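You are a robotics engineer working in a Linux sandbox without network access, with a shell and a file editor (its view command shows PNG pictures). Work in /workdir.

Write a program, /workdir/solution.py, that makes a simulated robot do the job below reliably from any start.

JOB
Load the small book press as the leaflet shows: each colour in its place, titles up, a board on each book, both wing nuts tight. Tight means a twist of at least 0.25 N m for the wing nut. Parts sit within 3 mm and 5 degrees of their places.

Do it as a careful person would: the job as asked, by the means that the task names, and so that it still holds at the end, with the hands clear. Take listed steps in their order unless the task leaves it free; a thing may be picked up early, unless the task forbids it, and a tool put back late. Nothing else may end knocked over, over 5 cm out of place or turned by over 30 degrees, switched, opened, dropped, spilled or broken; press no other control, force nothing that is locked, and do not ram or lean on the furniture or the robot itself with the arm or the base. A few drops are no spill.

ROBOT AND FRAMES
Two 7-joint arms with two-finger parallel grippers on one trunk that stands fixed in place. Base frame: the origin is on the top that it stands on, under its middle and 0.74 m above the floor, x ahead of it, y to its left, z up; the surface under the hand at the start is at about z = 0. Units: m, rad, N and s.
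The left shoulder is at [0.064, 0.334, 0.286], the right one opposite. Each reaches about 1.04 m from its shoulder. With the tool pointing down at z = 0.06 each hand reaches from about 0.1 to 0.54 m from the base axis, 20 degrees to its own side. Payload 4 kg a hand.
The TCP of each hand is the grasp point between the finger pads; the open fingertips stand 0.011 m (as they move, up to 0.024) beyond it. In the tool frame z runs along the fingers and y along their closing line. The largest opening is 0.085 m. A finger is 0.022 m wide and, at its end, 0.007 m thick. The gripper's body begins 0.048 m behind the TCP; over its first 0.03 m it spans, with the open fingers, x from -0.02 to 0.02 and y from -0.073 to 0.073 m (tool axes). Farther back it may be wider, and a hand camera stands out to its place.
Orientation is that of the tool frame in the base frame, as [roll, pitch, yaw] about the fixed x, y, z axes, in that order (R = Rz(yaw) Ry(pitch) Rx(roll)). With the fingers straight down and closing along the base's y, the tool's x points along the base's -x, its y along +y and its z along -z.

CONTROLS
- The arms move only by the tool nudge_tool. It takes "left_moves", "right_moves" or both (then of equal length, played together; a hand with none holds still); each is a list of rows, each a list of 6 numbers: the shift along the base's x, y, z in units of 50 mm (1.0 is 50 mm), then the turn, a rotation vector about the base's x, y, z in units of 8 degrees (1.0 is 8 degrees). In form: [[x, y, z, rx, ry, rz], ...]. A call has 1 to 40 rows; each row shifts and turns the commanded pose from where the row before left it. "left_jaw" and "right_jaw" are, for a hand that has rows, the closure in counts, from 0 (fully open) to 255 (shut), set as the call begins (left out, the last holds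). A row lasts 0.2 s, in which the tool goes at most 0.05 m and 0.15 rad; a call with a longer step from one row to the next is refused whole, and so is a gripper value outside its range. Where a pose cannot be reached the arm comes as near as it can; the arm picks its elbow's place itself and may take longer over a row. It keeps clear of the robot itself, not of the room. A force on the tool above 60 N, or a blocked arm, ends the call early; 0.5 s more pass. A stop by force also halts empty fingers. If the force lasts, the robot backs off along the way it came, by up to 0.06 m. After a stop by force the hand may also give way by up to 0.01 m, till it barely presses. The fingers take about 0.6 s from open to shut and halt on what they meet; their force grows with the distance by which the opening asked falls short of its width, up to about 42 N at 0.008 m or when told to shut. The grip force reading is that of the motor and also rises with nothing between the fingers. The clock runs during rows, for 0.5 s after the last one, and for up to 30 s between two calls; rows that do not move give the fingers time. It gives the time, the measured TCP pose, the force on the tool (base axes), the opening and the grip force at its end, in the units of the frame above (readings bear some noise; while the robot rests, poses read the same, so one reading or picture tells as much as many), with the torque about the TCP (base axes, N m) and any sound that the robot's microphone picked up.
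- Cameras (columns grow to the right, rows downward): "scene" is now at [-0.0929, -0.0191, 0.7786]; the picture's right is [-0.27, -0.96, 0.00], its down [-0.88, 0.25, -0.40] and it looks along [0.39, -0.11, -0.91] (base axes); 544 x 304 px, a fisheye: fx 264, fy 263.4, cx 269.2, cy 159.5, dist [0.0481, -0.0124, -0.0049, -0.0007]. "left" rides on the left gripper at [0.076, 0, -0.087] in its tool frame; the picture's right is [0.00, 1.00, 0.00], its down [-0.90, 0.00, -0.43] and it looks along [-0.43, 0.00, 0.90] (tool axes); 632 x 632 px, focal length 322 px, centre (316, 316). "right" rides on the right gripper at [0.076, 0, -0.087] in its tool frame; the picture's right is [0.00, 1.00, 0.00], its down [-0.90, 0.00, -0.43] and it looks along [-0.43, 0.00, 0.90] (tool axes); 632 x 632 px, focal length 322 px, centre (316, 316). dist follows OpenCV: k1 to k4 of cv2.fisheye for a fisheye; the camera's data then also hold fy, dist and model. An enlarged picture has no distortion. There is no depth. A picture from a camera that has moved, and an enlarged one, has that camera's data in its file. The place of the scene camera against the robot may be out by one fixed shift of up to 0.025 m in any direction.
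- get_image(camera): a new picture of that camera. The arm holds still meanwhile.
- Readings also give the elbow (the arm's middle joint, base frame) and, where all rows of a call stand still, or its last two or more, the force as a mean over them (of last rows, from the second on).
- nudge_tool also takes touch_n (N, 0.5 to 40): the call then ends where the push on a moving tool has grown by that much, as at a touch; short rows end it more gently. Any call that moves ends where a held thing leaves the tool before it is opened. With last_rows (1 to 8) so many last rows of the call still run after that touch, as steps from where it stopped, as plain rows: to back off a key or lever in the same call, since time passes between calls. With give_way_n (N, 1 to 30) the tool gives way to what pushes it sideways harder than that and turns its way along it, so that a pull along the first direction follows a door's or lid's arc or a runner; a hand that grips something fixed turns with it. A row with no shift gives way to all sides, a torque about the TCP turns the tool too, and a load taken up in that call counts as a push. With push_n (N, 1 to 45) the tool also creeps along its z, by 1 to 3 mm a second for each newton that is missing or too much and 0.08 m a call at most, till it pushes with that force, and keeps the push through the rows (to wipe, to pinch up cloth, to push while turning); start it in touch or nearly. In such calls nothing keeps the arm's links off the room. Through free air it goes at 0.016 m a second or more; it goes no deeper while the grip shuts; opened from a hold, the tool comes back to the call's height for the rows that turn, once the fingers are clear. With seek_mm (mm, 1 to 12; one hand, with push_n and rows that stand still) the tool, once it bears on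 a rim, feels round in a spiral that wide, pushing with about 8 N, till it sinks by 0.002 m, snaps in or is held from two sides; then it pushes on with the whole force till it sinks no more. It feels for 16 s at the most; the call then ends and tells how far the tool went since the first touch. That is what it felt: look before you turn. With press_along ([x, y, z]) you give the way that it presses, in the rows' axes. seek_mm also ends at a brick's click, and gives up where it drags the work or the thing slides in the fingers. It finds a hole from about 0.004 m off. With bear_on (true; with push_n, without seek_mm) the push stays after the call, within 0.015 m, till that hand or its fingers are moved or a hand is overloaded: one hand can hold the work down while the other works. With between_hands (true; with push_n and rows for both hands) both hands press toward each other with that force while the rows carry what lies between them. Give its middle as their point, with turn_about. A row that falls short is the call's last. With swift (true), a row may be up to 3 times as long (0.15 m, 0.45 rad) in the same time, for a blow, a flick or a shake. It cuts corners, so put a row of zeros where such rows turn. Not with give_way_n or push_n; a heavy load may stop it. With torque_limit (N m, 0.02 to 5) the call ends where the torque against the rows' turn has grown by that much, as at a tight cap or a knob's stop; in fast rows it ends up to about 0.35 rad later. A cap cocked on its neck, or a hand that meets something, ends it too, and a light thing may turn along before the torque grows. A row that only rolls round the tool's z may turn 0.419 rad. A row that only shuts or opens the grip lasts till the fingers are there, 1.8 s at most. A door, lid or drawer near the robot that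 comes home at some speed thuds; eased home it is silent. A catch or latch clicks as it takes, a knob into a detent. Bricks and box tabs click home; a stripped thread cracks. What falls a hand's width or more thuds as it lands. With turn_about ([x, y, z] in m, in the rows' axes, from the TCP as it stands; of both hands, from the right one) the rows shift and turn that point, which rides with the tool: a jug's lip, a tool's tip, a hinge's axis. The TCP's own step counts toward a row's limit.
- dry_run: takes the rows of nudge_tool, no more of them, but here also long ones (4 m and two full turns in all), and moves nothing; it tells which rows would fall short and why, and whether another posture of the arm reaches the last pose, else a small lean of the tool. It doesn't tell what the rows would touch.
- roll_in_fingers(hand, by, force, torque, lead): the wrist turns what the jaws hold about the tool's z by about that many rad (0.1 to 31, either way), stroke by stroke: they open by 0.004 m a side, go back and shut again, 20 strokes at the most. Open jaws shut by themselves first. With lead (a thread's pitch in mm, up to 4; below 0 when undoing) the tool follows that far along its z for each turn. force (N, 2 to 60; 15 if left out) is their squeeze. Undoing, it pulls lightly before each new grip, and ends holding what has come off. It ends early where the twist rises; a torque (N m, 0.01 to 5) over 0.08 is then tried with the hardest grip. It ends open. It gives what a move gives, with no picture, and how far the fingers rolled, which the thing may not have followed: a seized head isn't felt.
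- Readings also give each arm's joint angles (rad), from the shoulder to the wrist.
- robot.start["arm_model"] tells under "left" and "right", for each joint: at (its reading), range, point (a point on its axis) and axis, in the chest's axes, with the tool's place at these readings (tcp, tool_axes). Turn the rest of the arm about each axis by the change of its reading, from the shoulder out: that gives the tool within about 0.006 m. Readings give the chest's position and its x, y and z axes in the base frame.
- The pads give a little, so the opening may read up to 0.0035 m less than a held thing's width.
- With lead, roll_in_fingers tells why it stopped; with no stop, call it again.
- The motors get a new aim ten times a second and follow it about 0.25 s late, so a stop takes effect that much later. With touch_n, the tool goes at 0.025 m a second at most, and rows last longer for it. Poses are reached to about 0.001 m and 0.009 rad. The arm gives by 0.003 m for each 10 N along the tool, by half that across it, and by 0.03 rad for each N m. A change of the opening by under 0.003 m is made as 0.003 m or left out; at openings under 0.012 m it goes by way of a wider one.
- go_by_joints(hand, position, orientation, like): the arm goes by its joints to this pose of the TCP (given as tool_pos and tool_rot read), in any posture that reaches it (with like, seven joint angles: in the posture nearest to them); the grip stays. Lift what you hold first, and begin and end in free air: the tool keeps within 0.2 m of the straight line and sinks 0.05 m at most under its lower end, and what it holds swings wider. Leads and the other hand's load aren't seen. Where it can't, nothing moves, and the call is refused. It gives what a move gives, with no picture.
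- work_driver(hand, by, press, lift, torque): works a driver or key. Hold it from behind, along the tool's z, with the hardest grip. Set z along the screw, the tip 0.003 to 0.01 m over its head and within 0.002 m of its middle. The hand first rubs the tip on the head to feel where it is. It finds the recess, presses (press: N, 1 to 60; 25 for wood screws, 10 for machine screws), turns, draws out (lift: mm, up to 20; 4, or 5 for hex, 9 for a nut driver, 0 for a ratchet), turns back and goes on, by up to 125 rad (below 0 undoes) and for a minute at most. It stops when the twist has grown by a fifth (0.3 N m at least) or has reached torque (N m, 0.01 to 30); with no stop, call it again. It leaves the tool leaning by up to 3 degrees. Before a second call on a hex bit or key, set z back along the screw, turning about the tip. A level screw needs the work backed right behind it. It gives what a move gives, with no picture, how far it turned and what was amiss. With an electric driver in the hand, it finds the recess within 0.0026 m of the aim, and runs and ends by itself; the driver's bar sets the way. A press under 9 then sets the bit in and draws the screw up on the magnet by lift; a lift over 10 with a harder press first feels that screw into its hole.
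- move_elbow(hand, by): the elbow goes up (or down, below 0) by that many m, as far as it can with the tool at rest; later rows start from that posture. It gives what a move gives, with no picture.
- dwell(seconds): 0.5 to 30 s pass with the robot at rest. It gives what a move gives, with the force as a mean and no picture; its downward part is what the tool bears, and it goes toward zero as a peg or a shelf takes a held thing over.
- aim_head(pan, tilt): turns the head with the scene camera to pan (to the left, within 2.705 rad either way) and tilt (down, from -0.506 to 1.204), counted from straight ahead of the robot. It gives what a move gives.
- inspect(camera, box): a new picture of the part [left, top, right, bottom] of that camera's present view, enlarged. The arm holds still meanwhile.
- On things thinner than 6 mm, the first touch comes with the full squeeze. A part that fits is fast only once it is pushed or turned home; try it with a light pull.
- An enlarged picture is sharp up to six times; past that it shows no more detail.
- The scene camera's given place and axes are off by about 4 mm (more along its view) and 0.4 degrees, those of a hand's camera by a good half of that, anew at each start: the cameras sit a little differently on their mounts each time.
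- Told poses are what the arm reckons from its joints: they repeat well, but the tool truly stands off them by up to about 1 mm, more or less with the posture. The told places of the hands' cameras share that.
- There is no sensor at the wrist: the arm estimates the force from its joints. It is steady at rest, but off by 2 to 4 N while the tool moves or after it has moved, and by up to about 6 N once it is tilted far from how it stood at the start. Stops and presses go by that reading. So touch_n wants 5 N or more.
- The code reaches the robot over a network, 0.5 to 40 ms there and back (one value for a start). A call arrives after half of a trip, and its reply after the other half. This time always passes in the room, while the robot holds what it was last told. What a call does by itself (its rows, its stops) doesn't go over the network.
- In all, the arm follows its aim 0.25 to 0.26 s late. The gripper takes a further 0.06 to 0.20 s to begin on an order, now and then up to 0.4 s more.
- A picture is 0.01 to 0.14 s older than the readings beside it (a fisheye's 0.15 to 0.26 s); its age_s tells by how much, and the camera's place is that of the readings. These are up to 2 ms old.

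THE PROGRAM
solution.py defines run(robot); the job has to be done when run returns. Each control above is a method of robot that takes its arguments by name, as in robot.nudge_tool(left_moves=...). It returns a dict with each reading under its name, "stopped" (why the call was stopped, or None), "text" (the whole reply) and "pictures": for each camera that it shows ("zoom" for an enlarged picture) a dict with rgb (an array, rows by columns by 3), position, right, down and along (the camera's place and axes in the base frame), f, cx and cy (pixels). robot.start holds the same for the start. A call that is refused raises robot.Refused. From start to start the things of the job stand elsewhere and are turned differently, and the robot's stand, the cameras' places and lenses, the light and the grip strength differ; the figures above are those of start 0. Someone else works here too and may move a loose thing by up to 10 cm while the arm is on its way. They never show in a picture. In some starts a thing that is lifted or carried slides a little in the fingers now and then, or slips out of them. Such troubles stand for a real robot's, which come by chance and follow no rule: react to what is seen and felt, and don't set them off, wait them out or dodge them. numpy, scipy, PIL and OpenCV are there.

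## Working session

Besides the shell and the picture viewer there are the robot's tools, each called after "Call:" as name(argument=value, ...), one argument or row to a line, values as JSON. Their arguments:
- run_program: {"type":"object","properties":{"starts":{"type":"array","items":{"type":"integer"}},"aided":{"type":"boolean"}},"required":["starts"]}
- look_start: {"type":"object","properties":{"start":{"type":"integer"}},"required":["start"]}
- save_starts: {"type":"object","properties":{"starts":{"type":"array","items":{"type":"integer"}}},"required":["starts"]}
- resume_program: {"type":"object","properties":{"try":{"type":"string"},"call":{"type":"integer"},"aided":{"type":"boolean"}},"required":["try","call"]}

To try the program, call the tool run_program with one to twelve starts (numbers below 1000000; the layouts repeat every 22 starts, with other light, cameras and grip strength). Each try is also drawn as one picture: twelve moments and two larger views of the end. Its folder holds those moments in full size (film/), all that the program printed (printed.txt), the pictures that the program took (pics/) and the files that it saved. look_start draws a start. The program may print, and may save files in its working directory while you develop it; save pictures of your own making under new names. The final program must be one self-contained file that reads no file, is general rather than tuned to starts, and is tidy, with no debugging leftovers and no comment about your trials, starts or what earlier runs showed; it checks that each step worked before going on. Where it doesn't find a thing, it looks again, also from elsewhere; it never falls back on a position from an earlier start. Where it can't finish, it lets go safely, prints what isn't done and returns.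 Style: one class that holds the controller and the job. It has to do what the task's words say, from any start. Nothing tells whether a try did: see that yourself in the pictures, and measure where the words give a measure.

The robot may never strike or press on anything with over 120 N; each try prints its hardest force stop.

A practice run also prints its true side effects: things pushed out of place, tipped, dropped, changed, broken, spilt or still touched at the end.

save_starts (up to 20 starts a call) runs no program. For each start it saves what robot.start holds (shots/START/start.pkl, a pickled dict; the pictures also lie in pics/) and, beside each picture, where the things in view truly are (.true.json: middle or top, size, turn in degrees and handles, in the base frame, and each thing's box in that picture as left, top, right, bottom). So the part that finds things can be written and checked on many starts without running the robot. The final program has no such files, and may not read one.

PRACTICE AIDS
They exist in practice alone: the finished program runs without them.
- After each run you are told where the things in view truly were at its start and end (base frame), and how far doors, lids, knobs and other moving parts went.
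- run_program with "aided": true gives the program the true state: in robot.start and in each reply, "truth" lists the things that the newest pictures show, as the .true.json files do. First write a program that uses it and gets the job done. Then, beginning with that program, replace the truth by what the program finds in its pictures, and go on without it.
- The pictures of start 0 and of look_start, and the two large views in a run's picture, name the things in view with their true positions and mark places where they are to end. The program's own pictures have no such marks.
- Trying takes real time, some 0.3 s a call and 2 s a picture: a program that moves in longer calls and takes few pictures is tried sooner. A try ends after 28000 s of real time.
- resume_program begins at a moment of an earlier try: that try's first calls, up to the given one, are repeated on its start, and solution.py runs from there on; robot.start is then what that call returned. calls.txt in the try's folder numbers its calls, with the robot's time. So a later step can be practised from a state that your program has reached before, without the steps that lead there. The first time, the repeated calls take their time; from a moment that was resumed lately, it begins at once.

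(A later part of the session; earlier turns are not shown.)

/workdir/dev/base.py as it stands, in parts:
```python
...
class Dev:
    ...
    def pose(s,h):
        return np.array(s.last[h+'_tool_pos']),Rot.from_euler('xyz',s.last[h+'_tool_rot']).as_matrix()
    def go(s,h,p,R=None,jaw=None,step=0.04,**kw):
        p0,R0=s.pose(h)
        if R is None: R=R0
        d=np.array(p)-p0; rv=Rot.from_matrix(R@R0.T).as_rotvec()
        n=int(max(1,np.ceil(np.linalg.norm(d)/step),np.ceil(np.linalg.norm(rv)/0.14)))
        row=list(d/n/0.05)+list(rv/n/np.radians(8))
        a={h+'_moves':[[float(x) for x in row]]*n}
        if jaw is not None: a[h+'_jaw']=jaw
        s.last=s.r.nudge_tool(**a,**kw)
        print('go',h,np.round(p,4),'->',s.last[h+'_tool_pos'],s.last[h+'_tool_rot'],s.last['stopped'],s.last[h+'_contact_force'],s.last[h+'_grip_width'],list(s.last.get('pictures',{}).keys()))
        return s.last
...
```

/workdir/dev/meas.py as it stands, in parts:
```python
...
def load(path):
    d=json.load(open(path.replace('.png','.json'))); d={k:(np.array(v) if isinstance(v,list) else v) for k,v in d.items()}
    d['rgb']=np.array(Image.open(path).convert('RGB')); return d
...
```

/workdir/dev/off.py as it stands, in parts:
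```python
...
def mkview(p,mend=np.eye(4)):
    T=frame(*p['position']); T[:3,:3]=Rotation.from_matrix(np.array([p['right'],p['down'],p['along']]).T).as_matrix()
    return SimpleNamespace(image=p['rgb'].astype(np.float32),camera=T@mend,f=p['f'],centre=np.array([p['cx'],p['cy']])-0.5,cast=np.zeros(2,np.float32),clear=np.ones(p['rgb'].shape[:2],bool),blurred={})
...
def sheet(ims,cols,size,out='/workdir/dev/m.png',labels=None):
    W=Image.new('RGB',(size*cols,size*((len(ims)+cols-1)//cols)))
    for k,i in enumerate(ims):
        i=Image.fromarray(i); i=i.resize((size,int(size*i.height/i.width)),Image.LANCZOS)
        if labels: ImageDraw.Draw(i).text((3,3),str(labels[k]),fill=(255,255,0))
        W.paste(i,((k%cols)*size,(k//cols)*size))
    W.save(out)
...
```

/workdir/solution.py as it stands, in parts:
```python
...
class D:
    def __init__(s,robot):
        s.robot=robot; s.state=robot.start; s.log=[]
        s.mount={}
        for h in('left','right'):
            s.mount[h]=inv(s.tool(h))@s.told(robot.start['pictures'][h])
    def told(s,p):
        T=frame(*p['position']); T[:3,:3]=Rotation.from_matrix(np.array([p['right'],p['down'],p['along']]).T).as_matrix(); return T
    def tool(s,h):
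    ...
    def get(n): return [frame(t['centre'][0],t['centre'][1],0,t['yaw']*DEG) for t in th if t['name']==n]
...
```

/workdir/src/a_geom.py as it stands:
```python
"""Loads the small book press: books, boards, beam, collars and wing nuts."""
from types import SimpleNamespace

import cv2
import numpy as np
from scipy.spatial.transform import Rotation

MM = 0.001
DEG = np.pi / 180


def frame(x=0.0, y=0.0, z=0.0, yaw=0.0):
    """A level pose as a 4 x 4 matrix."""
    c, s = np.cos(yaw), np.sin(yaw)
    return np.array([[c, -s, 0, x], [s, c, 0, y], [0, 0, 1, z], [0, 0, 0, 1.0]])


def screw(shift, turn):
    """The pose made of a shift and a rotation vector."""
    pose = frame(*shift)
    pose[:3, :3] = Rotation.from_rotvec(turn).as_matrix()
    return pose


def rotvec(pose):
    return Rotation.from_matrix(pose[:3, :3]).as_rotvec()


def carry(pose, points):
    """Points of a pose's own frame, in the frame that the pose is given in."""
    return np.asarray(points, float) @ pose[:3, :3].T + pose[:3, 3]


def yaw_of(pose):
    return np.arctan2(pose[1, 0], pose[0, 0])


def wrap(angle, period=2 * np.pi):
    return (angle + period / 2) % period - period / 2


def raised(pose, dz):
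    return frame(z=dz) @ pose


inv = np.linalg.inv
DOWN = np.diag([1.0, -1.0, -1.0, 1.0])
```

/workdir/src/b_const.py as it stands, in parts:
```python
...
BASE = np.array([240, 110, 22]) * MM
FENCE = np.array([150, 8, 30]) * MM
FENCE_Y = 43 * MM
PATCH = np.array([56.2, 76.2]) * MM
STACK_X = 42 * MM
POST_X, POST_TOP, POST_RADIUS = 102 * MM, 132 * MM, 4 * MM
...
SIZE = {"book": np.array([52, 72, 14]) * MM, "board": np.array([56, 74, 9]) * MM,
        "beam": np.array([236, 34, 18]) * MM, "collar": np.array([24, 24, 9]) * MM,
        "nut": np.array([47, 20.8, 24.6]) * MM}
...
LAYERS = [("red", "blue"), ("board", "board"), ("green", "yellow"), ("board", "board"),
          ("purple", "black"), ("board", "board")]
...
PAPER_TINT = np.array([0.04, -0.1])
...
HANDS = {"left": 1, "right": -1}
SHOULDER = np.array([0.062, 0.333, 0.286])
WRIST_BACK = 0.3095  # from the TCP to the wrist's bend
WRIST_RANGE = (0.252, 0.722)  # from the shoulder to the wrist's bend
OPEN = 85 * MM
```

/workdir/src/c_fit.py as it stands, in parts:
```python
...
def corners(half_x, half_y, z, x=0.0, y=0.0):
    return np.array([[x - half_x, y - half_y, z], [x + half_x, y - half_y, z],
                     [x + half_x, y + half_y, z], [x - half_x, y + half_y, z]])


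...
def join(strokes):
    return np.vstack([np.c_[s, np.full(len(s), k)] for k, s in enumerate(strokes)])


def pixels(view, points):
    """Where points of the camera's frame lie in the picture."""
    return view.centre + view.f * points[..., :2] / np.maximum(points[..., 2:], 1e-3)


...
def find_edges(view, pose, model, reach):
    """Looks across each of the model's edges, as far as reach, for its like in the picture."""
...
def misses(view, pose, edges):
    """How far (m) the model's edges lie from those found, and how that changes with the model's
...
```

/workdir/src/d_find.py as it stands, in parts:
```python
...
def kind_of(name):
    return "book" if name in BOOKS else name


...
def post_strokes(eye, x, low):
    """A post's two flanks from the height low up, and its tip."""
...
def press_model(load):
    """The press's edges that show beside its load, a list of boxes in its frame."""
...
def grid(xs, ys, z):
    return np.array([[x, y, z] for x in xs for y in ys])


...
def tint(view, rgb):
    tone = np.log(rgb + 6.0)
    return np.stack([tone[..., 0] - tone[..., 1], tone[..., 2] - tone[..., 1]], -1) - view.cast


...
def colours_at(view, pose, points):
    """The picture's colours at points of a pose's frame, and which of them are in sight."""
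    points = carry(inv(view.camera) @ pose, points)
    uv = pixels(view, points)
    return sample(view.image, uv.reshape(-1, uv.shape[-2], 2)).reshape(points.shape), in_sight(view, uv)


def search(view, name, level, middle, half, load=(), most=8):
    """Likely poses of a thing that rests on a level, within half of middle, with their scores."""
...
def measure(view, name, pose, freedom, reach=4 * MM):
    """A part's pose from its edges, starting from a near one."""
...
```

```bash
cd /workdir && cat > src/d_grip.py <<'E'


# ---------------------------------------------------------------- the hand's shape, and grips

def fingertip(width):
    """How far the fingertips stand beyond the TCP at an opening."""
    link = 57.15 * MM
    return np.sqrt(link ** 2 - (width / 2 - 5 * MM) ** 2) - 32.1 * MM


def hand_boxes(width):
    """The gripper and its camera as boxes in the tool's frame; the camera comes last."""
    h, t = width / 2 / MM, fingertip(width) / MM
    finger = [([-11, h, t - 39], [11, h + 7.5, t]), ([-8, h + 7, t - 39], [8, h + 13, t - 12]),
              ([-13.5, h + 1, t - 66], [13.5, h + 27, t - 38]),
              ([-19.5, 0.6 * h, t - 75], [19.5, h + 15, t - 43]),
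              ([-13.5, 20, -100], [13.5, 54 + 0.45 * h, -48])]
    boxes = finger + [([a[0], -b[1], a[2]], [b[0], -a[1], b[2]]) for a, b in finger]
    boxes += [([-19, -25, -80], [19, 25, -53]), ([-38, -45, -300], [38, 45, -78]),
              ([38, -26, -135], [104, 26, -74])]
    return np.array(boxes) * MM


def box_of(pose, size):
    """The corners of a box that stands on a pose."""
    return carry(pose, np.vstack([corners(*size[:2] / 2, z) for z in (0, size[2])]))


def hide(view, points):
    """Marks what lies behind a convex body as out of sight."""
    uv = pixels(view, carry(inv(view.camera), points))
    hidden = np.zeros(view.clear.shape, np.uint8)
    cv2.fillConvexPoly(hidden, cv2.convexHull(np.clip(uv, -2e4, 2e4).astype(np.int32)), 1)
    view.clear = view.clear & (cv2.dilate(hidden, np.ones((7, 7), np.uint8)) == 0)


def hide_fingers(view, tool, width):
    for low, high in hand_boxes(width)[:-2]:
        hide(view, box_of(tool @ frame(*(low + high)[:2] / 2, low[2]), high - low))
E
cat > dev/t5.py <<'E'
from off import *
import glob
ims=[]
L=[e for e in pickle.load(open('/workdir/runs/007_start3/data.pkl','rb')) if e[0]=='pic' and e[2] in('survey','small')]
for e in L[:2]:
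    v=mkview(e[3]); tool=v.camera@inv(e[4]); hide_fingers(v,tool,0.0852)
    im=v.image.astype(np.uint8).copy(); im[~v.clear]=im[~v.clear]//2+np.array([90,0,0],np.uint8); ims.append(im)
sheet(ims,2,632)
E
cd dev && python3 t5.py; cat ../runs/006_start22/calls.txt | head -50; ls ../runs/00[456]*/pics
```

```text
1 1.8 s nudge_tool
2 2.7 s nudge_tool
3 2.7 s inspect
4 2.8 s inspect
5 5.5 s nudge_tool
6 8.4 s nudge_tool
7 8.5 s get_image
8 8.5 s inspect
9 8.5 s inspect
10 8.6 s inspect
11 8.6 s inspect
12 9.3 s nudge_tool
13 10.1 s nudge_tool
14 10.8 s nudge_tool
15 11.5 s nudge_tool
16 12.3 s nudge_tool
17 13.0 s nudge_tool
18 13.8 s nudge_tool
19 14.5 s nudge_tool
20 15.2 s nudge_tool
21 15.9 s nudge_tool
22 16.7 s nudge_tool
23 17.4 s nudge_tool
24 18.1 s nudge_tool
25 18.9 s nudge_tool
26 19.6 s nudge_tool
27 20.4 s nudge_tool
28 21.1 s nudge_tool
29 21.8 s nudge_tool
30 22.6 s nudge_tool
31 24.4 s nudge_tool
32 26.0 s nudge_tool
33 27.1 s nudge_tool
34 33.4 s nudge_tool
35 34.3 s nudge_tool
36 35.4 s nudge_tool
37 36.6 s nudge_tool
38 37.7 s nudge_tool
39 38.9 s nudge_tool
40 40.1 s nudge_tool
41 44.7 s nudge_tool
42 45.6 s nudge_tool
43 46.7 s nudge_tool
44 47.9 s nudge_tool
45 49.0 s nudge_tool
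46 50.2 s nudge_tool
47 51.4 s nudge_tool
48 55.5 s nudge_tool
49 56.4 s nudge_tool
50 57.6 s nudge_tool
../runs/004_start0/pics:
000_left.json
000_left.png
000_right.json
000_right.png
000_scene.json
000_scene.png
002_left.json
002_left.png
003_zoom.json
003_zoom.png
004_zoom.json
004_zoom.png
005_zoom.json
005_zoom.png
006_zoom.json
006_zoom.png
009_left.json
009_left.png
010_scene.json
010_scene.png
011_zoom.json
011_zoom.png
013_left.json
013_left.png
014_zoom.json
014_zoom.png
018_left.json
018_left.png
019_zoom.json
019_zoom.png
021_left.json
021_left.png
022_zoom.json
022_zoom.png

../runs/005_start22/pics:
000_left.json
000_left.png
000_right.json
000_right.png
000_scene.json
000_scene.png
005_left.json
005_left.png
008_left.json
008_left.png
012_left.json
012_left.png
015_left.json
015_left.png
020_left.json
020_left.png
021_zoom.json
021_zoom.png
022_zoom.json
022_zoom.png
027_left.json
027_left.png
028_zoom.json
028_zoom.png
032_left.json
032_left.png
033_zoom.json
033_zoom.png
034_zoom.json
034_zoom.png
039_left.json
039_left.png
040_zoom.json
040_zoom.png
045_right.json
045_right.png
049_right.json
049_right.png
050_zoom.json
050_zoom.png
060_right.json
060_right.png
063_scene.json
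063_scene.png
065_left.json
065_left.png

../runs/006_start22/pics:
000_left.json
000_left.png
000_right.json
000_right.png
000_scene.json
000_scene.png
003_zoom.json
003_zoom.png
004_zoom.json
004_zoom.png
008_left.json
008_left.png
009_zoom.json
009_zoom.png
010_zoom.json
010_zoom.png
011_zoom.json
011_zoom.png
012_zoom.json
012_zoom.png
```

View /workdir/dev/m.png

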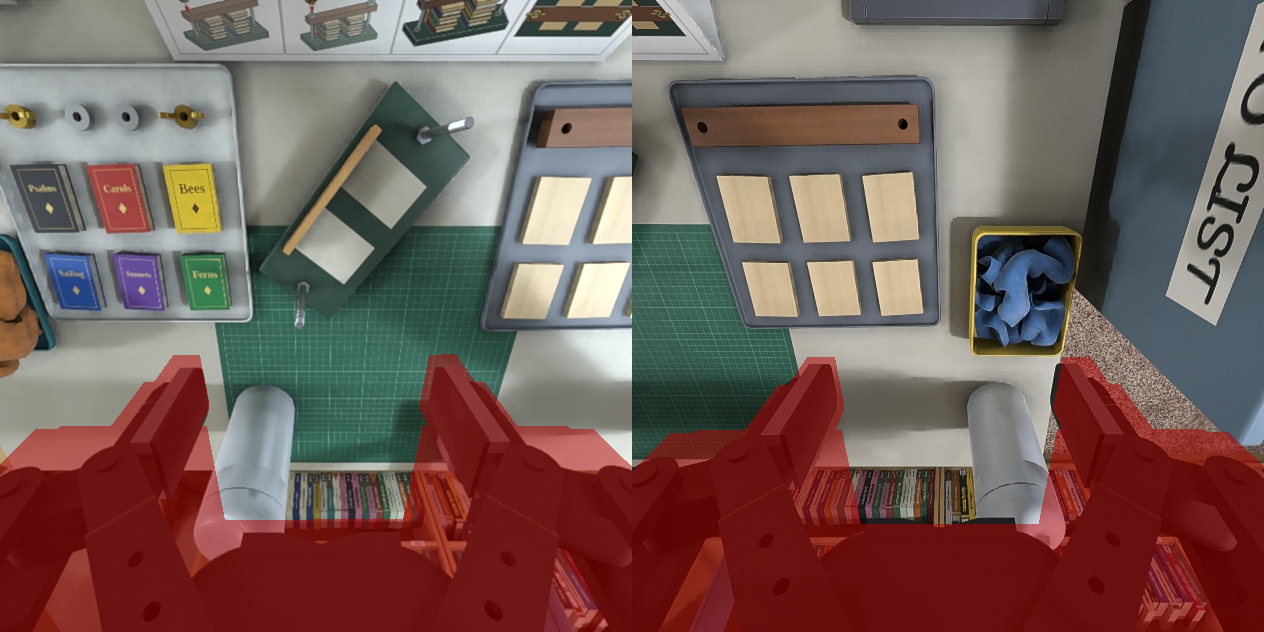

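```bash
cd /workdir && cat > dev/t5.py <<'E'
from off import *
import glob
ims=[]
mends=pickle.load(open('mends.pkl','rb'))
L=[e for e in pickle.load(open('/workdir/runs/007_start3/data.pkl','rb')) if e[0]=='pic' and e[2] in('survey','small')]
for e in L[:2]:
    v=mkview(e[3]); tool=v.camera@inv(e[4]); v.camera=v.camera@mends['007_start3',e[1]]; hide_fingers(v,tool,0.0852)
    im=(255*(v.image/255)**0.55).astype(np.uint8).copy()
    for low,high in hand_boxes(0.0852)[:-2]:
        uv=pixels(v,carry(inv(v.camera),box_of(tool @ frame(*(low + high)[:2] / 2, low[2]), high - low)))
        cv2.polylines(im,[cv2.convexHull(uv.astype(np.int32))],True,(255,0,0),1)
    ims.append(im[300:])
sheet(ims,1,1264)
E
cd dev && python3 t5.py
```

```text
(no output)
```

View /workdir/dev/m.png

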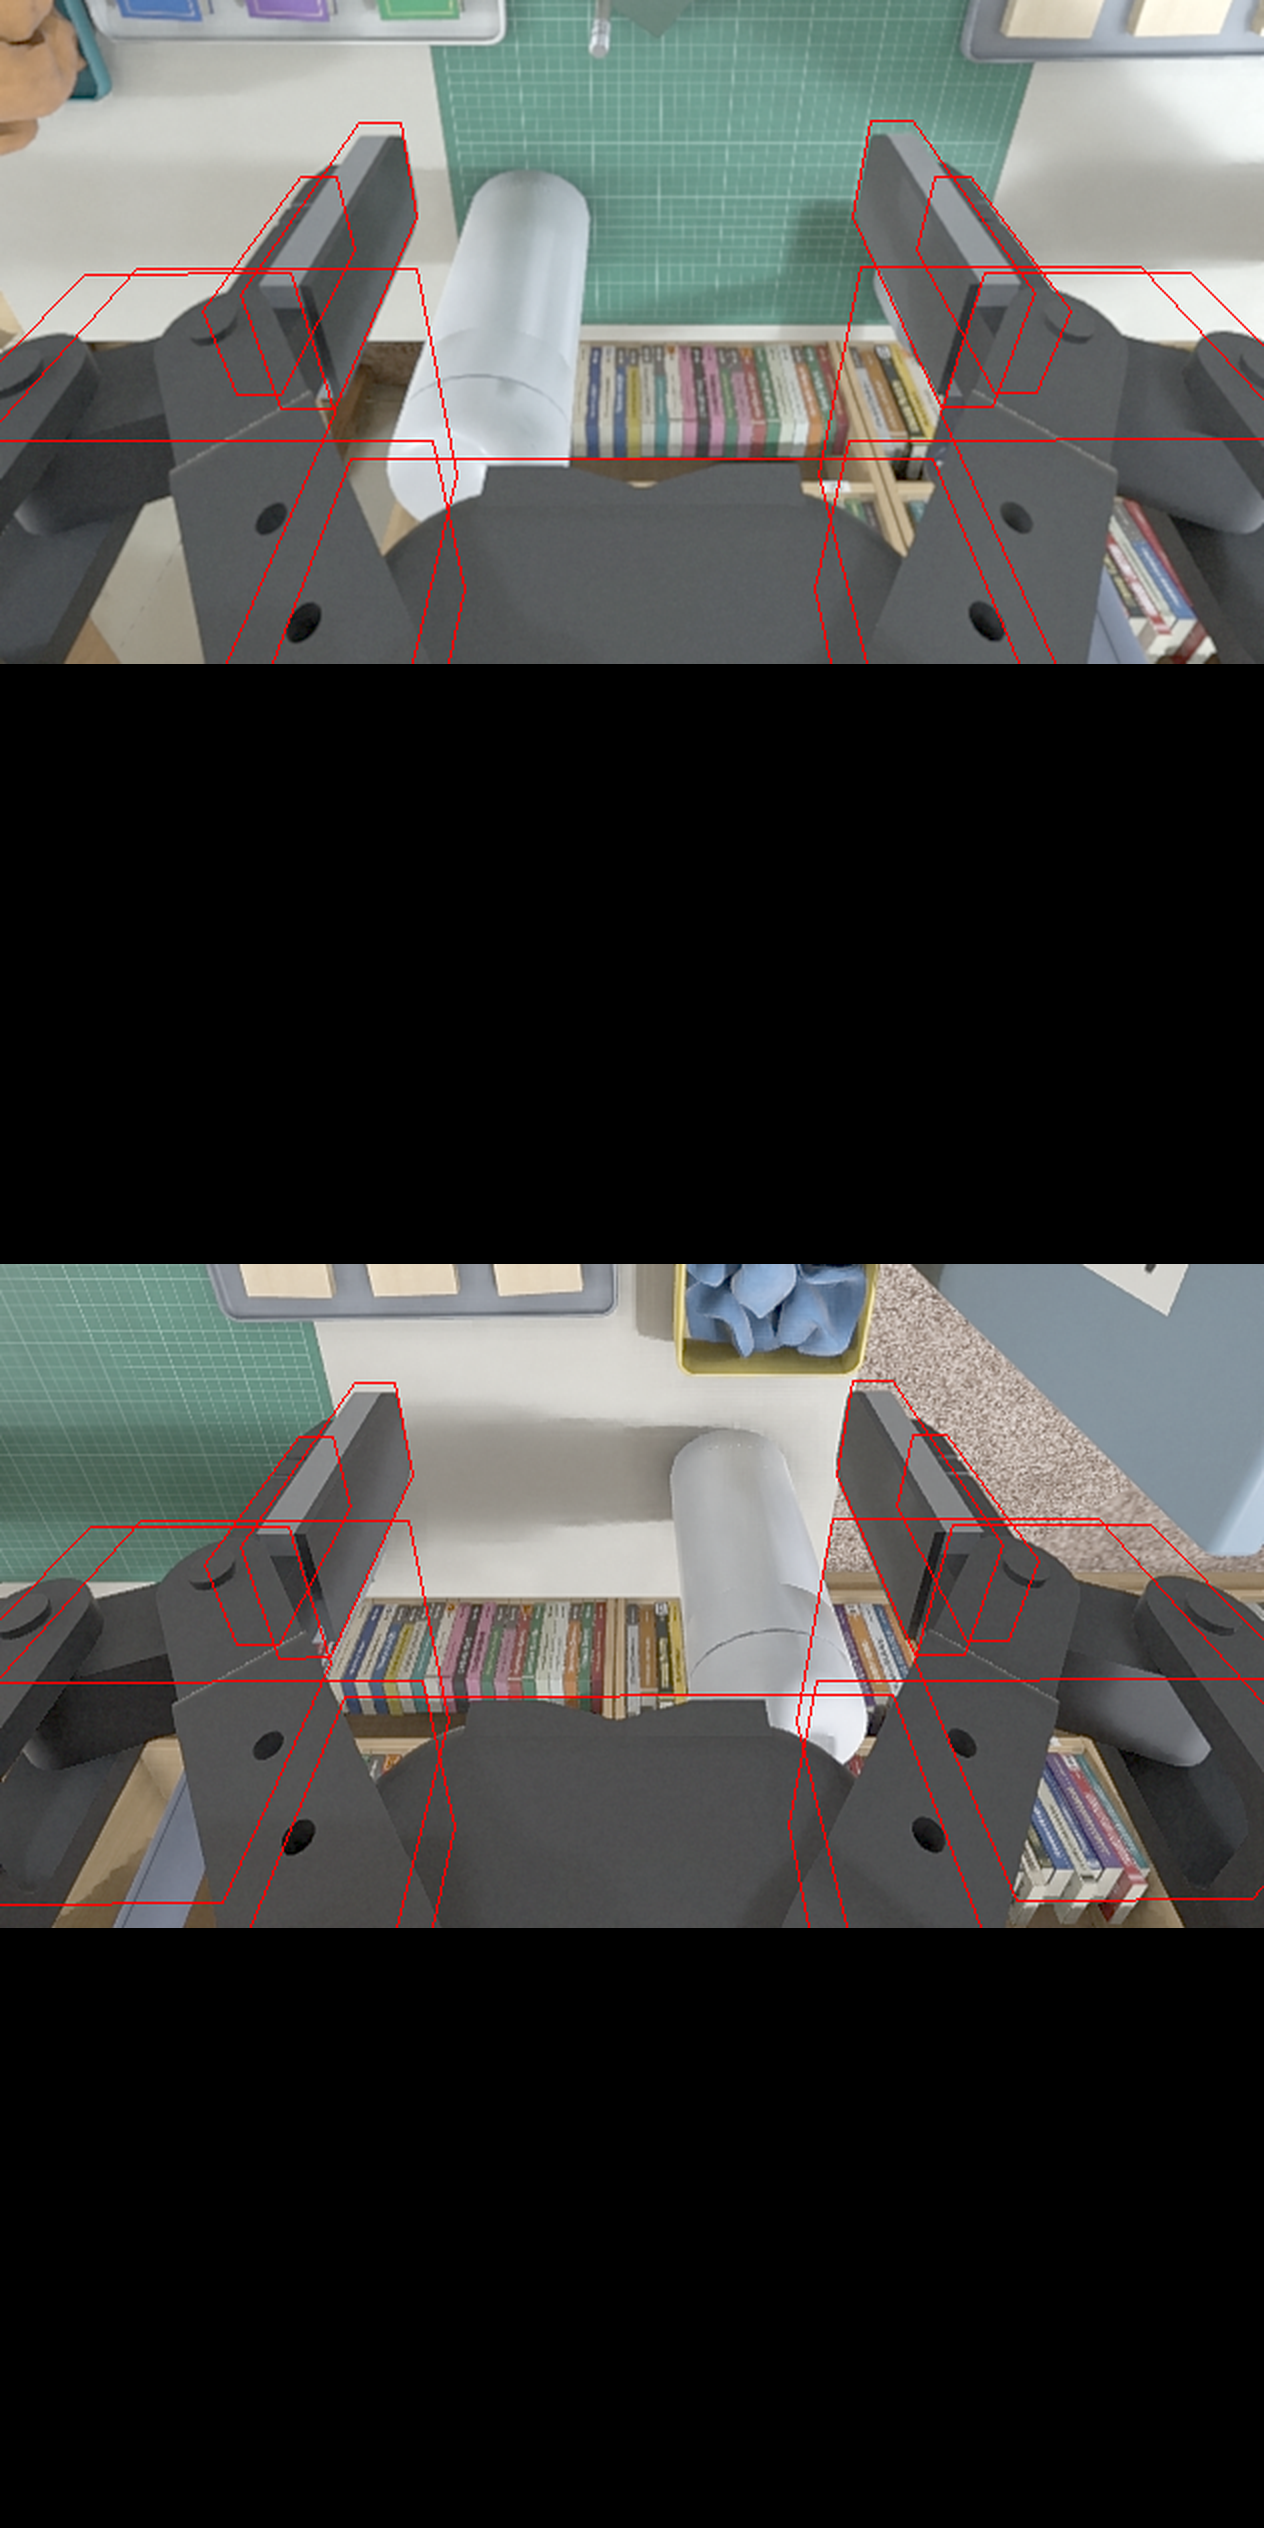

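```bash
cd /workdir && python3 - <<'E'
import re
p='src/d_grip.py'
s=open(p).read()
s=s.replace("([-19.5, 0.6 * h, t - 75], [19.5, h + 15, t - 43])","([-19.5, h - 3, t - 75], [19.5, h + 15, t - 43])")
s+='''

def cloud(pose, size, pitch=4 * MM):
    """Points that fill a box which stands on a pose."""
    steps = [np.linspace(0, side, int(side / pitch) + 2) for side in size]
    return carry(pose, np.stack(np.meshgrid(*steps), -1).reshape(-1, 3) - [*size[:2] / 2, 0])


def clearance(tool, width, points):
    """How near the hand comes to any of the points."""
    points = carry(inv(tool), points)
    points = points[(np.abs(points[:, 1]) < 0.09) & (np.abs(points[:, 0] - 0.03) < 0.09), None]
    boxes = hand_boxes(width)
    gaps = np.maximum(np.maximum(boxes[:, 0] - points, points - boxes[:, 1]), 0)
    return np.linalg.norm(gaps, axis=-1).min(initial=0.02)


def grip_width(kind):
    return SIZE[kind][0 if kind in ("book", "board") else 1]


def grips(kind):
    """The ways to hold a part: the tool's poses in the part's frame, each with how awkward it is."""
    slab = kind in ("book", "board")
    yaws = np.arange(0, 360, 30 if kind == "collar" else 180) * DEG + slab * np.pi / 2
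    offsets = np.array([0, -10, 10, -20, 20] if slab else [0]) * MM
    leans = np.array([0] if kind == "nut" else [0, -8, 8, -15, 15, -22, 22]) * DEG
    for yaw, offset, lean in product(yaws, offsets, leans):
        tips = frame(offset, 0, TIP_RISE[kind] + 11 * MM * abs(np.sin(lean))) @ screw([0, 0, 0], [0, lean, 0])
        yield (frame(yaw=yaw) @ tips @ frame(z=fingertip(grip_width(kind))) @ DOWN,
               abs(offset) / 0.04 + (lean / 0.25) ** 2)


def from_shoulder(hand, tool):
    """Where the wrist's bend is from the shoulder."""
    return carry(tool, [0, 0, -WRIST_BACK]) - SHOULDER * [1, HANDS[hand], 1]


def bearing(hand, tool):
    x, y, _ = from_shoulder(hand, tool)
    return np.arctan2(y, x)


def wrist_roll(hand, tool):
    return wrap(yaw_of(tool) - bearing(hand, tool))


def strain(hand, tool):
    """About 0 for a pose that the arm takes with ease, and over 10 for one that it cannot take."""
    reach = np.linalg.norm(from_shoulder(hand, tool))
    spare = min(reach - WRIST_RANGE[0], WRIST_RANGE[1] - reach)
    roll = abs(wrist_roll(hand, tool))
    return max(0, 1 - spare / 0.02) ** 2 + 20 * (spare < 0) + (roll / 2.6) ** 6 + 20 * (roll > 2.85)


def places():
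    """The parts in the order of loading, each with its place in the press's frame."""
    z = BASE[2]
    for layer in LAYERS:
        yield from ((name, frame(side * STACK_X, 0, z)) for name, side in zip(layer, (-1, 1)))
        z += SIZE[kind_of(layer[0])][2]
    yield "beam", frame(z=z)
    z += SIZE["beam"][2]
    for name in ("collar", "nut"):
        yield from ((name, frame(side * POST_X, 0, z)) for side in (-1, 1))
        z += SIZE[name][2]
'''
open(p,'w').write(s)
p='src/a_geom.py'
s=open(p).read()
s=s.replace("from types import","from itertools import product\nfrom types import")
open(p,'w').write(s)
p='src/b_const.py'
s=open(p).read()
s+='''CARRY_HEIGHT = 0.19  # of the TCP: what it holds then clears the posts
LOOK_HEIGHT = 0.07  # above a grip, for a close look
TIP_RISE = {"book": 2.5 * MM, "board": 1.8 * MM, "beam": 4 * MM, "collar": 1.5 * MM, "nut": 2.5 * MM}
SYMMETRY = {"book": 360, "board": 180, "beam": 180, "collar": 30, "nut": 30}  # degrees
'''
open(p,'w').write(s)
E
cat > src/e_job.py <<'E'


# ---------------------------------------------------------------- the job

class Failed(Exception):
    """A step that did not work; the text says what was wrong."""


def camera_of(picture):
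    pose = frame(*picture["position"])
    axes = np.array([picture["right"], picture["down"], picture["along"]])
    pose[:3, :3] = Rotation.from_matrix(axes.T).as_matrix()
    return pose


def level(pose, z):
    return frame(*pose[:2, 3], z, yaw_of(pose))


def tilt_of(pose):
    return np.arccos(np.clip(pose[2, 2], -1, 1))


def apart(a, b):
    return np.linalg.norm(a[:2, 3] - b[:2, 3])


def counts(width):
    return int(np.clip(round((OPEN - width) / OPEN * 255), 0, 255))


class PressLoader:
    def __init__(self, robot):
        self.robot, self.state = robot, robot.start
        self.lens = robot.start["pictures"]
        self.mount = {hand: inv(self.tool(hand)) @ camera_of(self.lens[hand]) for hand in HANDS}
        self.mend = {hand: np.eye(4) for hand in HANDS}
        self.cast = {hand: np.zeros(2, np.float32) for hand in HANDS}
        self.press = {}  # its pose as each arm reckons it
        self.loose = []  # the parts that have been seen lying about
        self.todo = list(places())
        self.loaded = []

    # ------------------------------------------------------------ readings and moves

    def tool(self, hand):
        pose = frame(*self.state[f"{hand}_tool_pos"])
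        pose[:3, :3] = Rotation.from_euler("xyz", self.state[f"{hand}_tool_rot"]).as_matrix()
        return pose

    def width(self, hand):
        return self.state[f"{hand}_grip_width"]

    def roll(self, hand):
        """The wrist's roll, counted on past half a turn."""
        joint = -HANDS[hand] * self.state[f"{hand}_joint angles"][6]
        return joint + wrap(wrist_roll(hand, self.tool(hand)) - joint)

    def nudge(self, hand, rows, opening=None, **options):
        """Plays rows given in m and rad; tells whether they ran to their end."""
        if opening is not None:
            options[f"{hand}_jaw"] = counts(opening)
        rows = np.array(rows) / np.repeat([0.05, 8 * DEG], 3)
        for first in range(0, len(rows), 40):
            self.state = self.robot.nudge_tool(**{f"{hand}_moves": rows[first:first + 40].tolist()}, **options)
            if self.state["stopped"]:
                return False
        return True

    def rows_to(self, hand, goals, stride):
        """Rows along straight lines through the goals; the wrist turns the way that its range allows."""
        rows, start = [], self.tool(hand)
        heading = self.roll(hand) + bearing(hand, start)
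        for goal in goals:
            turn = wrist_roll(hand, goal) + bearing(hand, goal) - heading
            lean = rotvec(goal @ inv(frame(yaw=turn) @ start))
            shift = goal[:3, 3] - start[:3, 3]
            n = int(max(np.linalg.norm(shift) / stride, np.hypot(turn, np.linalg.norm(lean)) / 0.14)) + 1
            poses = [screw([0, 0, 0], lean * k / n) @ frame(yaw=turn * k / n) for k in range(n + 1)]
            rows += [np.r_[shift / n, rotvec(b @ inv(a))] for a, b in zip(poses, poses[1:])] + [np.zeros(6)]
            start, heading = goal, heading + turn
        return rows

    def move(self, hand, *goals, opening=None, stride=0.035):
        """Moves through free air."""
        self.nudge(hand, self.rows_to(hand, goals, stride), opening)
        error = inv(goals[-1]) @ self.tool(hand)
        if self.state["stopped"] or np.linalg.norm(error[:3, 3]) > 6 * MM or np.linalg.norm(rotvec(error)) > 0.06:
            raise Failed(f"the {hand} hand did not get to its aim ({self.state['stopped'] or 'out of reach'})")

    def travel(self, hand, goal, opening=None):
        """Goes straight up, over everything, and straight down to the goal."""
        here = self.tool(hand)
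        ends = [raised(pose, max(0, CARRY_HEIGHT - pose[2, 3])) for pose in (here, goal)]
        stops = [pose for pose, end in zip(ends, (here, goal)) if pose[2, 3] > end[2, 3] + 2 * MM]
        self.move(hand, *stops, goal, opening=opening)

    def settle(self, hand, goal, points, within):
        """Corrects the pose until points of the tool's frame are within a distance of their aims."""
        for _ in range(5):
            if np.linalg.norm((carry(self.tool(hand), points) - carry(goal, points))[:, :2], axis=1).max() < within:
                return
            self.move(hand, goal)

    def lower(self, hand, goal, stride=1 * MM, force=7):
        """Goes down to the goal or to a touch; tells how far above the goal it ended."""
        self.nudge(hand, self.rows_to(hand, [goal], stride), touch_n=force)
        return self.tool(hand)[2, 3] - goal[2, 3]

    def jaws(self, hand, opening):
        self.nudge(hand, np.zeros((3, 6)), opening)

    def park(self, hand):
        """Takes a hand to its own side, from where it sees its tray."""
        y = self.press[hand][1, 3] + 0.33 * HANDS[hand]
        goal = frame(0.33, y, 0.27) @ DOWN
        if np.linalg.norm(self.tool(hand) - goal) > 0.05:
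            self.travel(hand, goal, OPEN)

    def make_room_for(self, hand):
        self.park(next(other for other in HANDS if other != hand))

    # ------------------------------------------------------------ seeing

    def look(self, hand, points=None):
        """A picture from a hand's camera, enlarged to show the points if there are any."""
        if points is None:
            picture = self.robot.get_image(camera=hand)["pictures"][hand]
        else:
            lens = self.lens[hand]
            seen = carry(inv(self.tool(hand) @ self.mount[hand] @ self.mend[hand]), points)
            uv = np.clip([lens["cx"], lens["cy"]] + lens["f"] * seen[:, :2] / seen[:, 2:], 0, len(lens["rgb"]))
            half = int(np.clip(np.ptp(uv, axis=0).max() / 2 + 12, 53, len(lens["rgb"]) / 2))
            u, v = np.clip((uv.min(0) + uv.max(0)) / 2, half, len(lens["rgb"]) - half).astype(int).tolist()
            picture = self.robot.inspect(camera=hand, box=[u - half, v - half, u + half, v + half])["pictures"]["zoom"]
        view = SimpleNamespace(image=picture["rgb"].astype(np.float32), camera=camera_of(picture) @ self.mend[hand],
                               f=picture["f"], centre=np.array([picture["cx"], picture["cy"]]) - 0.5,
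                               clear=np.ones(picture["rgb"].shape[:2], bool), blurred={}, cast=self.cast[hand])
        hide_fingers(view, self.tool(hand), self.width(hand))
        return view

    def load_boxes(self):
        return [(box.min(0), box.max(0)) for name, place in self.loaded
                for box in [box_of(place, SIZE[kind_of(name)])]]

    def fit_press(self, view, pose, reach=4 * MM):
        return fit([view], pose, press_model(self.load_boxes()), [0.008, 0.008, 0.0007, 0.002, 0.002, 0.06], reach)

    def find_press(self):
        """Looks over the table from several places until the press shows."""
        for hand, y in (("left", 0.05), ("right", -0.15), ("left", 0.3), ("right", -0.4)):
            other = next(other for other in HANDS if other != hand)
            self.travel(other, frame(0.33, y + 0.45 * HANDS[other], 0.31) @ DOWN, OPEN)
            self.travel(hand, frame(0.33, y, 0.31) @ DOWN, OPEN)
            view = self.look(hand)
            for score, pose in search(view, "press", 0.0, [0.35, y], [0.2, 0.3], self.loaded, 3):
                found = self.fit_press(view, pose, 6 * MM)
                if score > 0.35 and found.support > 0.55:
                    self.press = {each: level(found.pose, 0.0) for each in HANDS}
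                    return
        raise Failed("the press is nowhere to be seen")

    def calibrate(self, hand):
        """Finds how the camera sits on the hand, and its colour cast, from the press's paper patches."""
        self.make_room_for(hand)
        press = self.press[hand]
        patches = np.vstack([corners(*PATCH * 0.6, BASE[2], x=side * STACK_X) for side in (-1, 1)])
        over = frame(*press[:2, 3], CARRY_HEIGHT) @ DOWN
        views = []
        for roll in (-2.1, -0.7, 0.7, 2.1):
            self.travel(hand, frame(*over[:3, 3], bearing(hand, over) + roll) @ DOWN)
            views.append(self.look(hand, carry(press, patches)))
        found = fit(views, press, patches_model, [0.01, 0.01, 0.001, 0.002, 0.002, 0.1], 6 * MM,
                    mount_freedom=[0.002] * 3 + [0.003] * 3)
        if found.support < 0.6:
            raise Failed("the press is not where it was seen")
        self.mend[hand] = self.mend[hand] @ found.mend
        self.press[hand] = level(found.pose, found.pose[2, 3])
        paper = grid(np.array([-55, -42, -30, 30, 42, 55]) * MM, np.array([-25, -10, 5]) * MM, BASE[2])
        tints = np.vstack([tint(view, colours_at(view, found.pose, paper)[0]) for view in views])
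        self.cast[hand] = (self.cast[hand] + np.median(tints, 0) - PAPER_TINT).astype(np.float32)

    def parts_in(self, view, name, middle, half, most=8):
        """The parts of one name that a picture shows about a point, the surest first."""
        parts = []
        for score, pose in search(view, name, 3 * MM, middle, half, most=most):
            part = measure(view, name, pose, [0.005, 0.005, 0.002, 0.01, 0.01, 0.15], 3 * MM)
            part.merit = score * part.quality * (0.5 if part.titled is False else 1)
            at = carry(inv(self.press["left"]), part.pose[:3, 3])
            if part.merit > 0.2 and np.any(np.abs(at[:2]) > BASE[:2] / 2):
                parts.append(part)
        return sorted(parts, key=lambda part: -part.merit)

    def survey(self, hand):
        """Notes the loose parts that a hand sees from where it is."""
        view = self.look(hand)
        names = {name for name, _ in self.todo}
        seen = [part for name in names for part in self.parts_in(view, name, [0.35, view.camera[1, 3]], [0.2, 0.25])]
        self.loose, known = [], self.loose
        for part in sorted(seen + known, key=lambda part: -part.merit):
            size = SIZE[kind_of(part.name)]
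            own = cloud(part.pose, size * [0.7, 0.7, 0.1], 6 * MM)
            if not any(np.all(np.abs(carry(inv(other.pose), own)[:, :2]) < SIZE[kind_of(other.name)][:2] / 2, 1).any()
                       for other in self.loose):
                self.loose.append(part)

    def in_hand(self, hand, view, name, held):
        """Measures where a held part is in the tool's frame."""
        kind, tool = kind_of(name), self.tool(hand)
        freedom = ([0.0005, 0.005, 0.002, 0.05, 0.005, 0.005] if kind in ("book", "board")
                   else [0.004, 0.0005, 0.0015, 0.005, 0.03, 0.06 if kind == "nut" else 0.005])
        found = fit([view], tool @ held, MODELS[kind], freedom, 3 * MM)
        if found.support < 0.45:
            raise Failed(f"the {name} does not show in the fingers")
        return inv(tool) @ found.pose

    # ------------------------------------------------------------ taking a part

    def obstacles(self, hand, but=None):
        """Points that fill the press, its load and the loose parts."""
        press = self.press[hand]
        solids = [(press, BASE), (press @ frame(0, FENCE_Y, BASE[2]), FENCE)]
        solids += [(press @ frame(side * POST_X), np.array([7 * MM, 7 * MM, POST_TOP])) for side in (-1, 1)]
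        solids += [(press @ place, SIZE[kind_of(name)]) for name, place in self.loaded]
        solids += [(part.pose, SIZE[kind_of(part.name)]) for part in self.loose if part is not but and part.merit > 0.3]
        return np.vstack([cloud(pose, size) for pose, size in solids])

    def plan(self, hand, part, place):
        """Chooses how to grip a part and which way round to put it in its place."""
        kind = kind_of(part.name)
        width = grip_width(kind)
        options = []
        for (grip, awkward), turn in product(grips(kind), range(0, 360, SYMMETRY[kind])):
            turned = place @ frame(yaw=turn * DEG)
            take, put = part.pose @ grip, self.press[hand] @ turned @ grip
            poses = (take, put, raised(put, CARRY_HEIGHT - put[2, 3]))
            options.append((awkward + sum(strain(hand, pose) for pose in poses), grip, turned, take, put))
        points = self.obstacles(hand, part)
        best = SimpleNamespace(cost=10)
        for cost, grip, turned, take, put in sorted(options, key=lambda option: option[0]):
            if cost >= best.cost:
                break
            for pose, floor in ((take, part.pose), (put, self.press[hand] @ turned)):
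                near = points[(points[:, 2] > floor[2, 3] + 3 * MM)]
                gap = min(clearance(pose, opening, near) for opening in (width, width + 10 * MM))
                cost += 4 * max(0, 1 - gap / (6 * MM)) ** 2 + 20 * (gap < 1.5 * MM)
            if cost < best.cost:
                best = SimpleNamespace(cost=cost, grip=grip, place=turned)
        if best.cost >= 10:
            raise Failed(f"no way to grip the {part.name}")
        return best

    def take(self, name, place):
        """Picks a part up; gives the hand, where the part is in it, and its place."""
        kind = kind_of(name)
        width, size = grip_width(kind), SIZE[kind]
        part = max((part for part in self.loose if part.name == name), key=lambda part: part.merit)
        hand = "left" if part.pose[1, 3] > self.press["left"][1, 3] else "right"
        self.make_room_for(hand)
        plan = self.plan(hand, part, place)
        self.travel(hand, raised(part.pose @ plan.grip, LOOK_HEIGHT), width + 10 * MM)
        view = self.look(hand, box_of(part.pose, size + [0.02, 0.02, 0]))
        found = measure(view, name, part.pose, [0.005, 0.005, 0.001, 0.005, 0.005, 0.1])
        if found.quality < 0.4:
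            raise Failed(f"the {name} is not where it was seen")
        part.pose = found.pose
        goal = level(part.pose, part.pose[2, 3]) @ plan.grip
        self.move(hand, raised(goal, size[2] + 8 * MM))
        if self.lower(hand, goal, 3 * MM) > 2 * MM:
            raise Failed(f"the fingers met something on the way to the {name}")
        self.jaws(hand, width - 10 * MM)
        self.loose.remove(part)
        if not width - 4.5 * MM < self.width(hand) < width + 2 * MM:
            raise Failed(f"the {name} is not in the fingers")
        held = inv(self.tool(hand)) @ level(part.pose, part.pose[2, 3])
        return hand, held, plan.place

    # ------------------------------------------------------------ putting it in its place

    def stack(self, hand, name, held, place):
        """Lays a book or a board on its stack."""
        kind = kind_of(name)
        size = SIZE[kind]
        goal = self.press[hand] @ place @ inv(held)
        self.travel(hand, raised(goal, CARRY_HEIGHT - goal[2, 3]))
        view = self.look(hand)
        held = self.in_hand(hand, view, name, held)
        hide(view, box_of(self.tool(hand) @ held, size))
        press = self.fit_press(view, self.press[hand])
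        if press.support < 0.4:
            raise Failed("the press is not where it was")
        goal = press.pose @ place @ inv(held)
        self.move(hand, raised(goal, 0.04), raised(goal, 6 * MM), stride=0.02)
        held = self.in_hand(hand, self.look(hand, box_of(self.tool(hand) @ held, size)), name, held)
        goal = press.pose @ place @ inv(held)
        self.settle(hand, raised(goal, 4 * MM), box_of(held, size), 0.8 * MM)
        short = self.lower(hand, raised(goal, -3 * MM))
        self.jaws(hand, grip_width(kind) + 8 * MM)
        self.move(hand, raised(self.tool(hand), LOOK_HEIGHT), stride=0.02)
        self.loaded.append((name, place))
        view = self.look(hand, box_of(press.pose, BASE))
        press = self.fit_press(view, press.pose)
        part = measure(view, name, press.pose @ place, [0.005, 0.005, 0.001, 0.005, 0.005, 0.1])
        error = inv(press.pose @ place) @ part.pose
        print(name, 'short %.1f' % (short * 1000), 'err', np.round(error[:3, 3] * 1000, 1), round(yaw_of(error) / DEG, 1), 'sup %.2f %.2f' % (press.support, part.support))

    def fit_post(self, view, press, side):
        """The press's pose, shifted so that one post's tip is just where the picture shows it."""
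        def model(eye):
            return join(post_strokes(eye, side * POST_X, POST_TOP - 14 * MM))
        found = fit([view], press, model, [0.003, 0.003, 0.0004, 1e-6, 1e-6, 1e-6], 2.5 * MM)
        if found.support < 0.4:
            raise Failed("the post does not show")
        return found.pose

    def thread(self, hand, name, held, place):
        """Lowers the beam, a collar or a nut over the posts."""
        kind = kind_of(name)
        size = SIZE[kind]
        top = raised(place, POST_TOP - place[2, 3])
        goal = self.press[hand] @ top @ inv(held)
        aside = frame(0, 0.035, -0.012) if kind == "beam" else frame(-0.04, 0, -0.012)
        self.travel(hand, goal @ aside)
        press = self.press[hand]
        if kind == "beam":
            view = self.look(hand)
            held = self.in_hand(hand, view, name, held)
            hide(view, box_of(self.tool(hand) @ held, size))
            press = self.fit_press(view, press).pose
            side = np.sign(carry(inv(press), view.camera[:3, 3])[0])
        else:
            side = np.sign(place[0, 3])
        tip = box_of(press @ frame(side * POST_X, 0, POST_TOP - 0.015), np.full(3, 0.015))
        view = self.look(hand, np.vstack([tip, box_of(self.tool(hand) @ held, size)]) if kind != "beam" else box_of(press @ frame(side * POST_X, 0, POST_TOP - 0.015), np.array([0.06, 0.06, 0.015])))
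        if kind != "beam":
            held = self.in_hand(hand, view, name, held)
        hide(view, box_of(self.tool(hand) @ held, size))
        press = self.fit_post(view, press, side)
        goal = press @ top @ inv(held)
        holes = carry(held, [[side * POST_X * (kind == "beam"), 0, 0] for side in (-1, 1)])
        self.move(hand, raised(goal, 8 * MM))
        self.settle(hand, raised(goal, 3 * MM), holes, 0.4 * MM)
        short = self.lower(hand, raised(goal, -6 * MM))
        print(name, 'tip short %.1f' % (short * 1000), self.state[hand + '_contact_force'])
        if kind == "nut":
            return
        if short > 2 * MM:
            raise Failed("stuck on the post")
        goal = press @ place @ inv(held)
        self.lower(hand, raised(goal, 5 * MM), 3 * MM, 10)
        short = self.lower(hand, raised(goal, -3 * MM))
        print(name, 'seat short %.1f' % (short * 1000), self.state[hand + '_contact_force'])
        self.jaws(hand, grip_width(kind) + 10 * MM)
        self.move(hand, raised(self.tool(hand), LOOK_HEIGHT), stride=0.02)
        self.loaded.append((name, place))

    def run(self):
        self.find_press()
        for hand in HANDS:
            self.calibrate(hand)
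        for hand in HANDS:
            self.park(hand)
            self.survey(hand)
        print([(p.name, np.round(p.pose[:3, 3], 3).tolist(), round(p.merit, 2)) for p in self.loose])
        while self.todo:
            name, place = self.todo[0]
            hand, held, place = self.take(name, place)
            if kind_of(name) in ("book", "board"):
                self.stack(hand, name, held, place)
            else:
                self.thread(hand, name, held, place)
            self.todo.pop(0)
            if name == "nut":
                break


def run(robot):
    PressLoader(robot).run()
E
cat > dev/hook.py <<'E'


# ================= development hooks (not part of the final program)
import pickle as _pickle, traceback as _tb, time as _time
_LOG = []; _N = [0]; _FITS = []
class _Spy:
    def __init__(s, robot):
        s._r = robot; s.start = robot.start; s.Refused = robot.Refused
    def __getattr__(s, name):
        f = getattr(s._r, name)
        def call(**a):
            _N[0] += 1
            try:
                r = f(**a)
            except Exception as e:
                _LOG.append((_N[0], name, a, repr(e))); raise
            keep = {k: v for k, v in r.items() if k != 'pictures'}
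            keep['pictures'] = {k: {**v, 'rgb': None} for k, v in (r.get('pictures') or {}).items()}
            _LOG.append((_N[0], name, a, keep))
            if r.get('stopped') and 'touch' not in str(r['stopped']) and 'torque' not in str(r['stopped']): print('  #%d stopped: %s' % (_N[0], r['stopped']))
            return r
        return call
_fit0 = fit
def fit(views, pose, model, freedom, reach=4 * MM, mount_freedom=None):
    r = _fit0(views, pose, model, freedom, reach, mount_freedom)
    if len(views) == 1:
        v = views[0]; e = find_edges(v, r.pose, model, 0.7 * MM)
        if e is not None:
            _FITS.append(dict(n=_N[0], start=pose, pose=r.pose, support=r.support, doubt=r.doubt, camera=v.camera, f=v.f, centre=v.centre, cast=v.cast,
                              clear=np.packbits(v.clear), uv=pixels(v, carry(inv(v.camera) @ r.pose, e.points)).astype(np.float32),
                              miss=misses(v, r.pose, e)[0].astype(np.float32), weight=e.weight.astype(np.float32), model=model.__qualname__))
    return r
_print0 = print
def print(*a, **k):
    _print0('[%d]' % _N[0], *a, **k)
_run0 = run
def run(robot):
    t = _time.process_time()
    try:
        _run0(_Spy(robot))
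    except Exception:
        _print0(_tb.format_exc()[-1500:])
    _print0('calls', _N[0], 'cpu %.0f' % (_time.process_time() - t))
    _pickle.dump(dict(log=_LOG, fits=_FITS, start={k: v for k, v in robot.start.items() if k != 'pictures'},
                      lens={k: {**v, 'rgb': None} for k, v in (robot.start.get('pictures') or {}).items()}), open('log.pkl', 'wb'))
E
cat > build.sh <<'E'
#!/bin/bash
cd /workdir
cat src/*.py > solution.py
if [ "$1" != final ]; then cat dev/hook.py >> solution.py; fi
python3 -m py_compile solution.py && echo built
E
chmod +x build.sh && ./build.sh
```

```text
built
```

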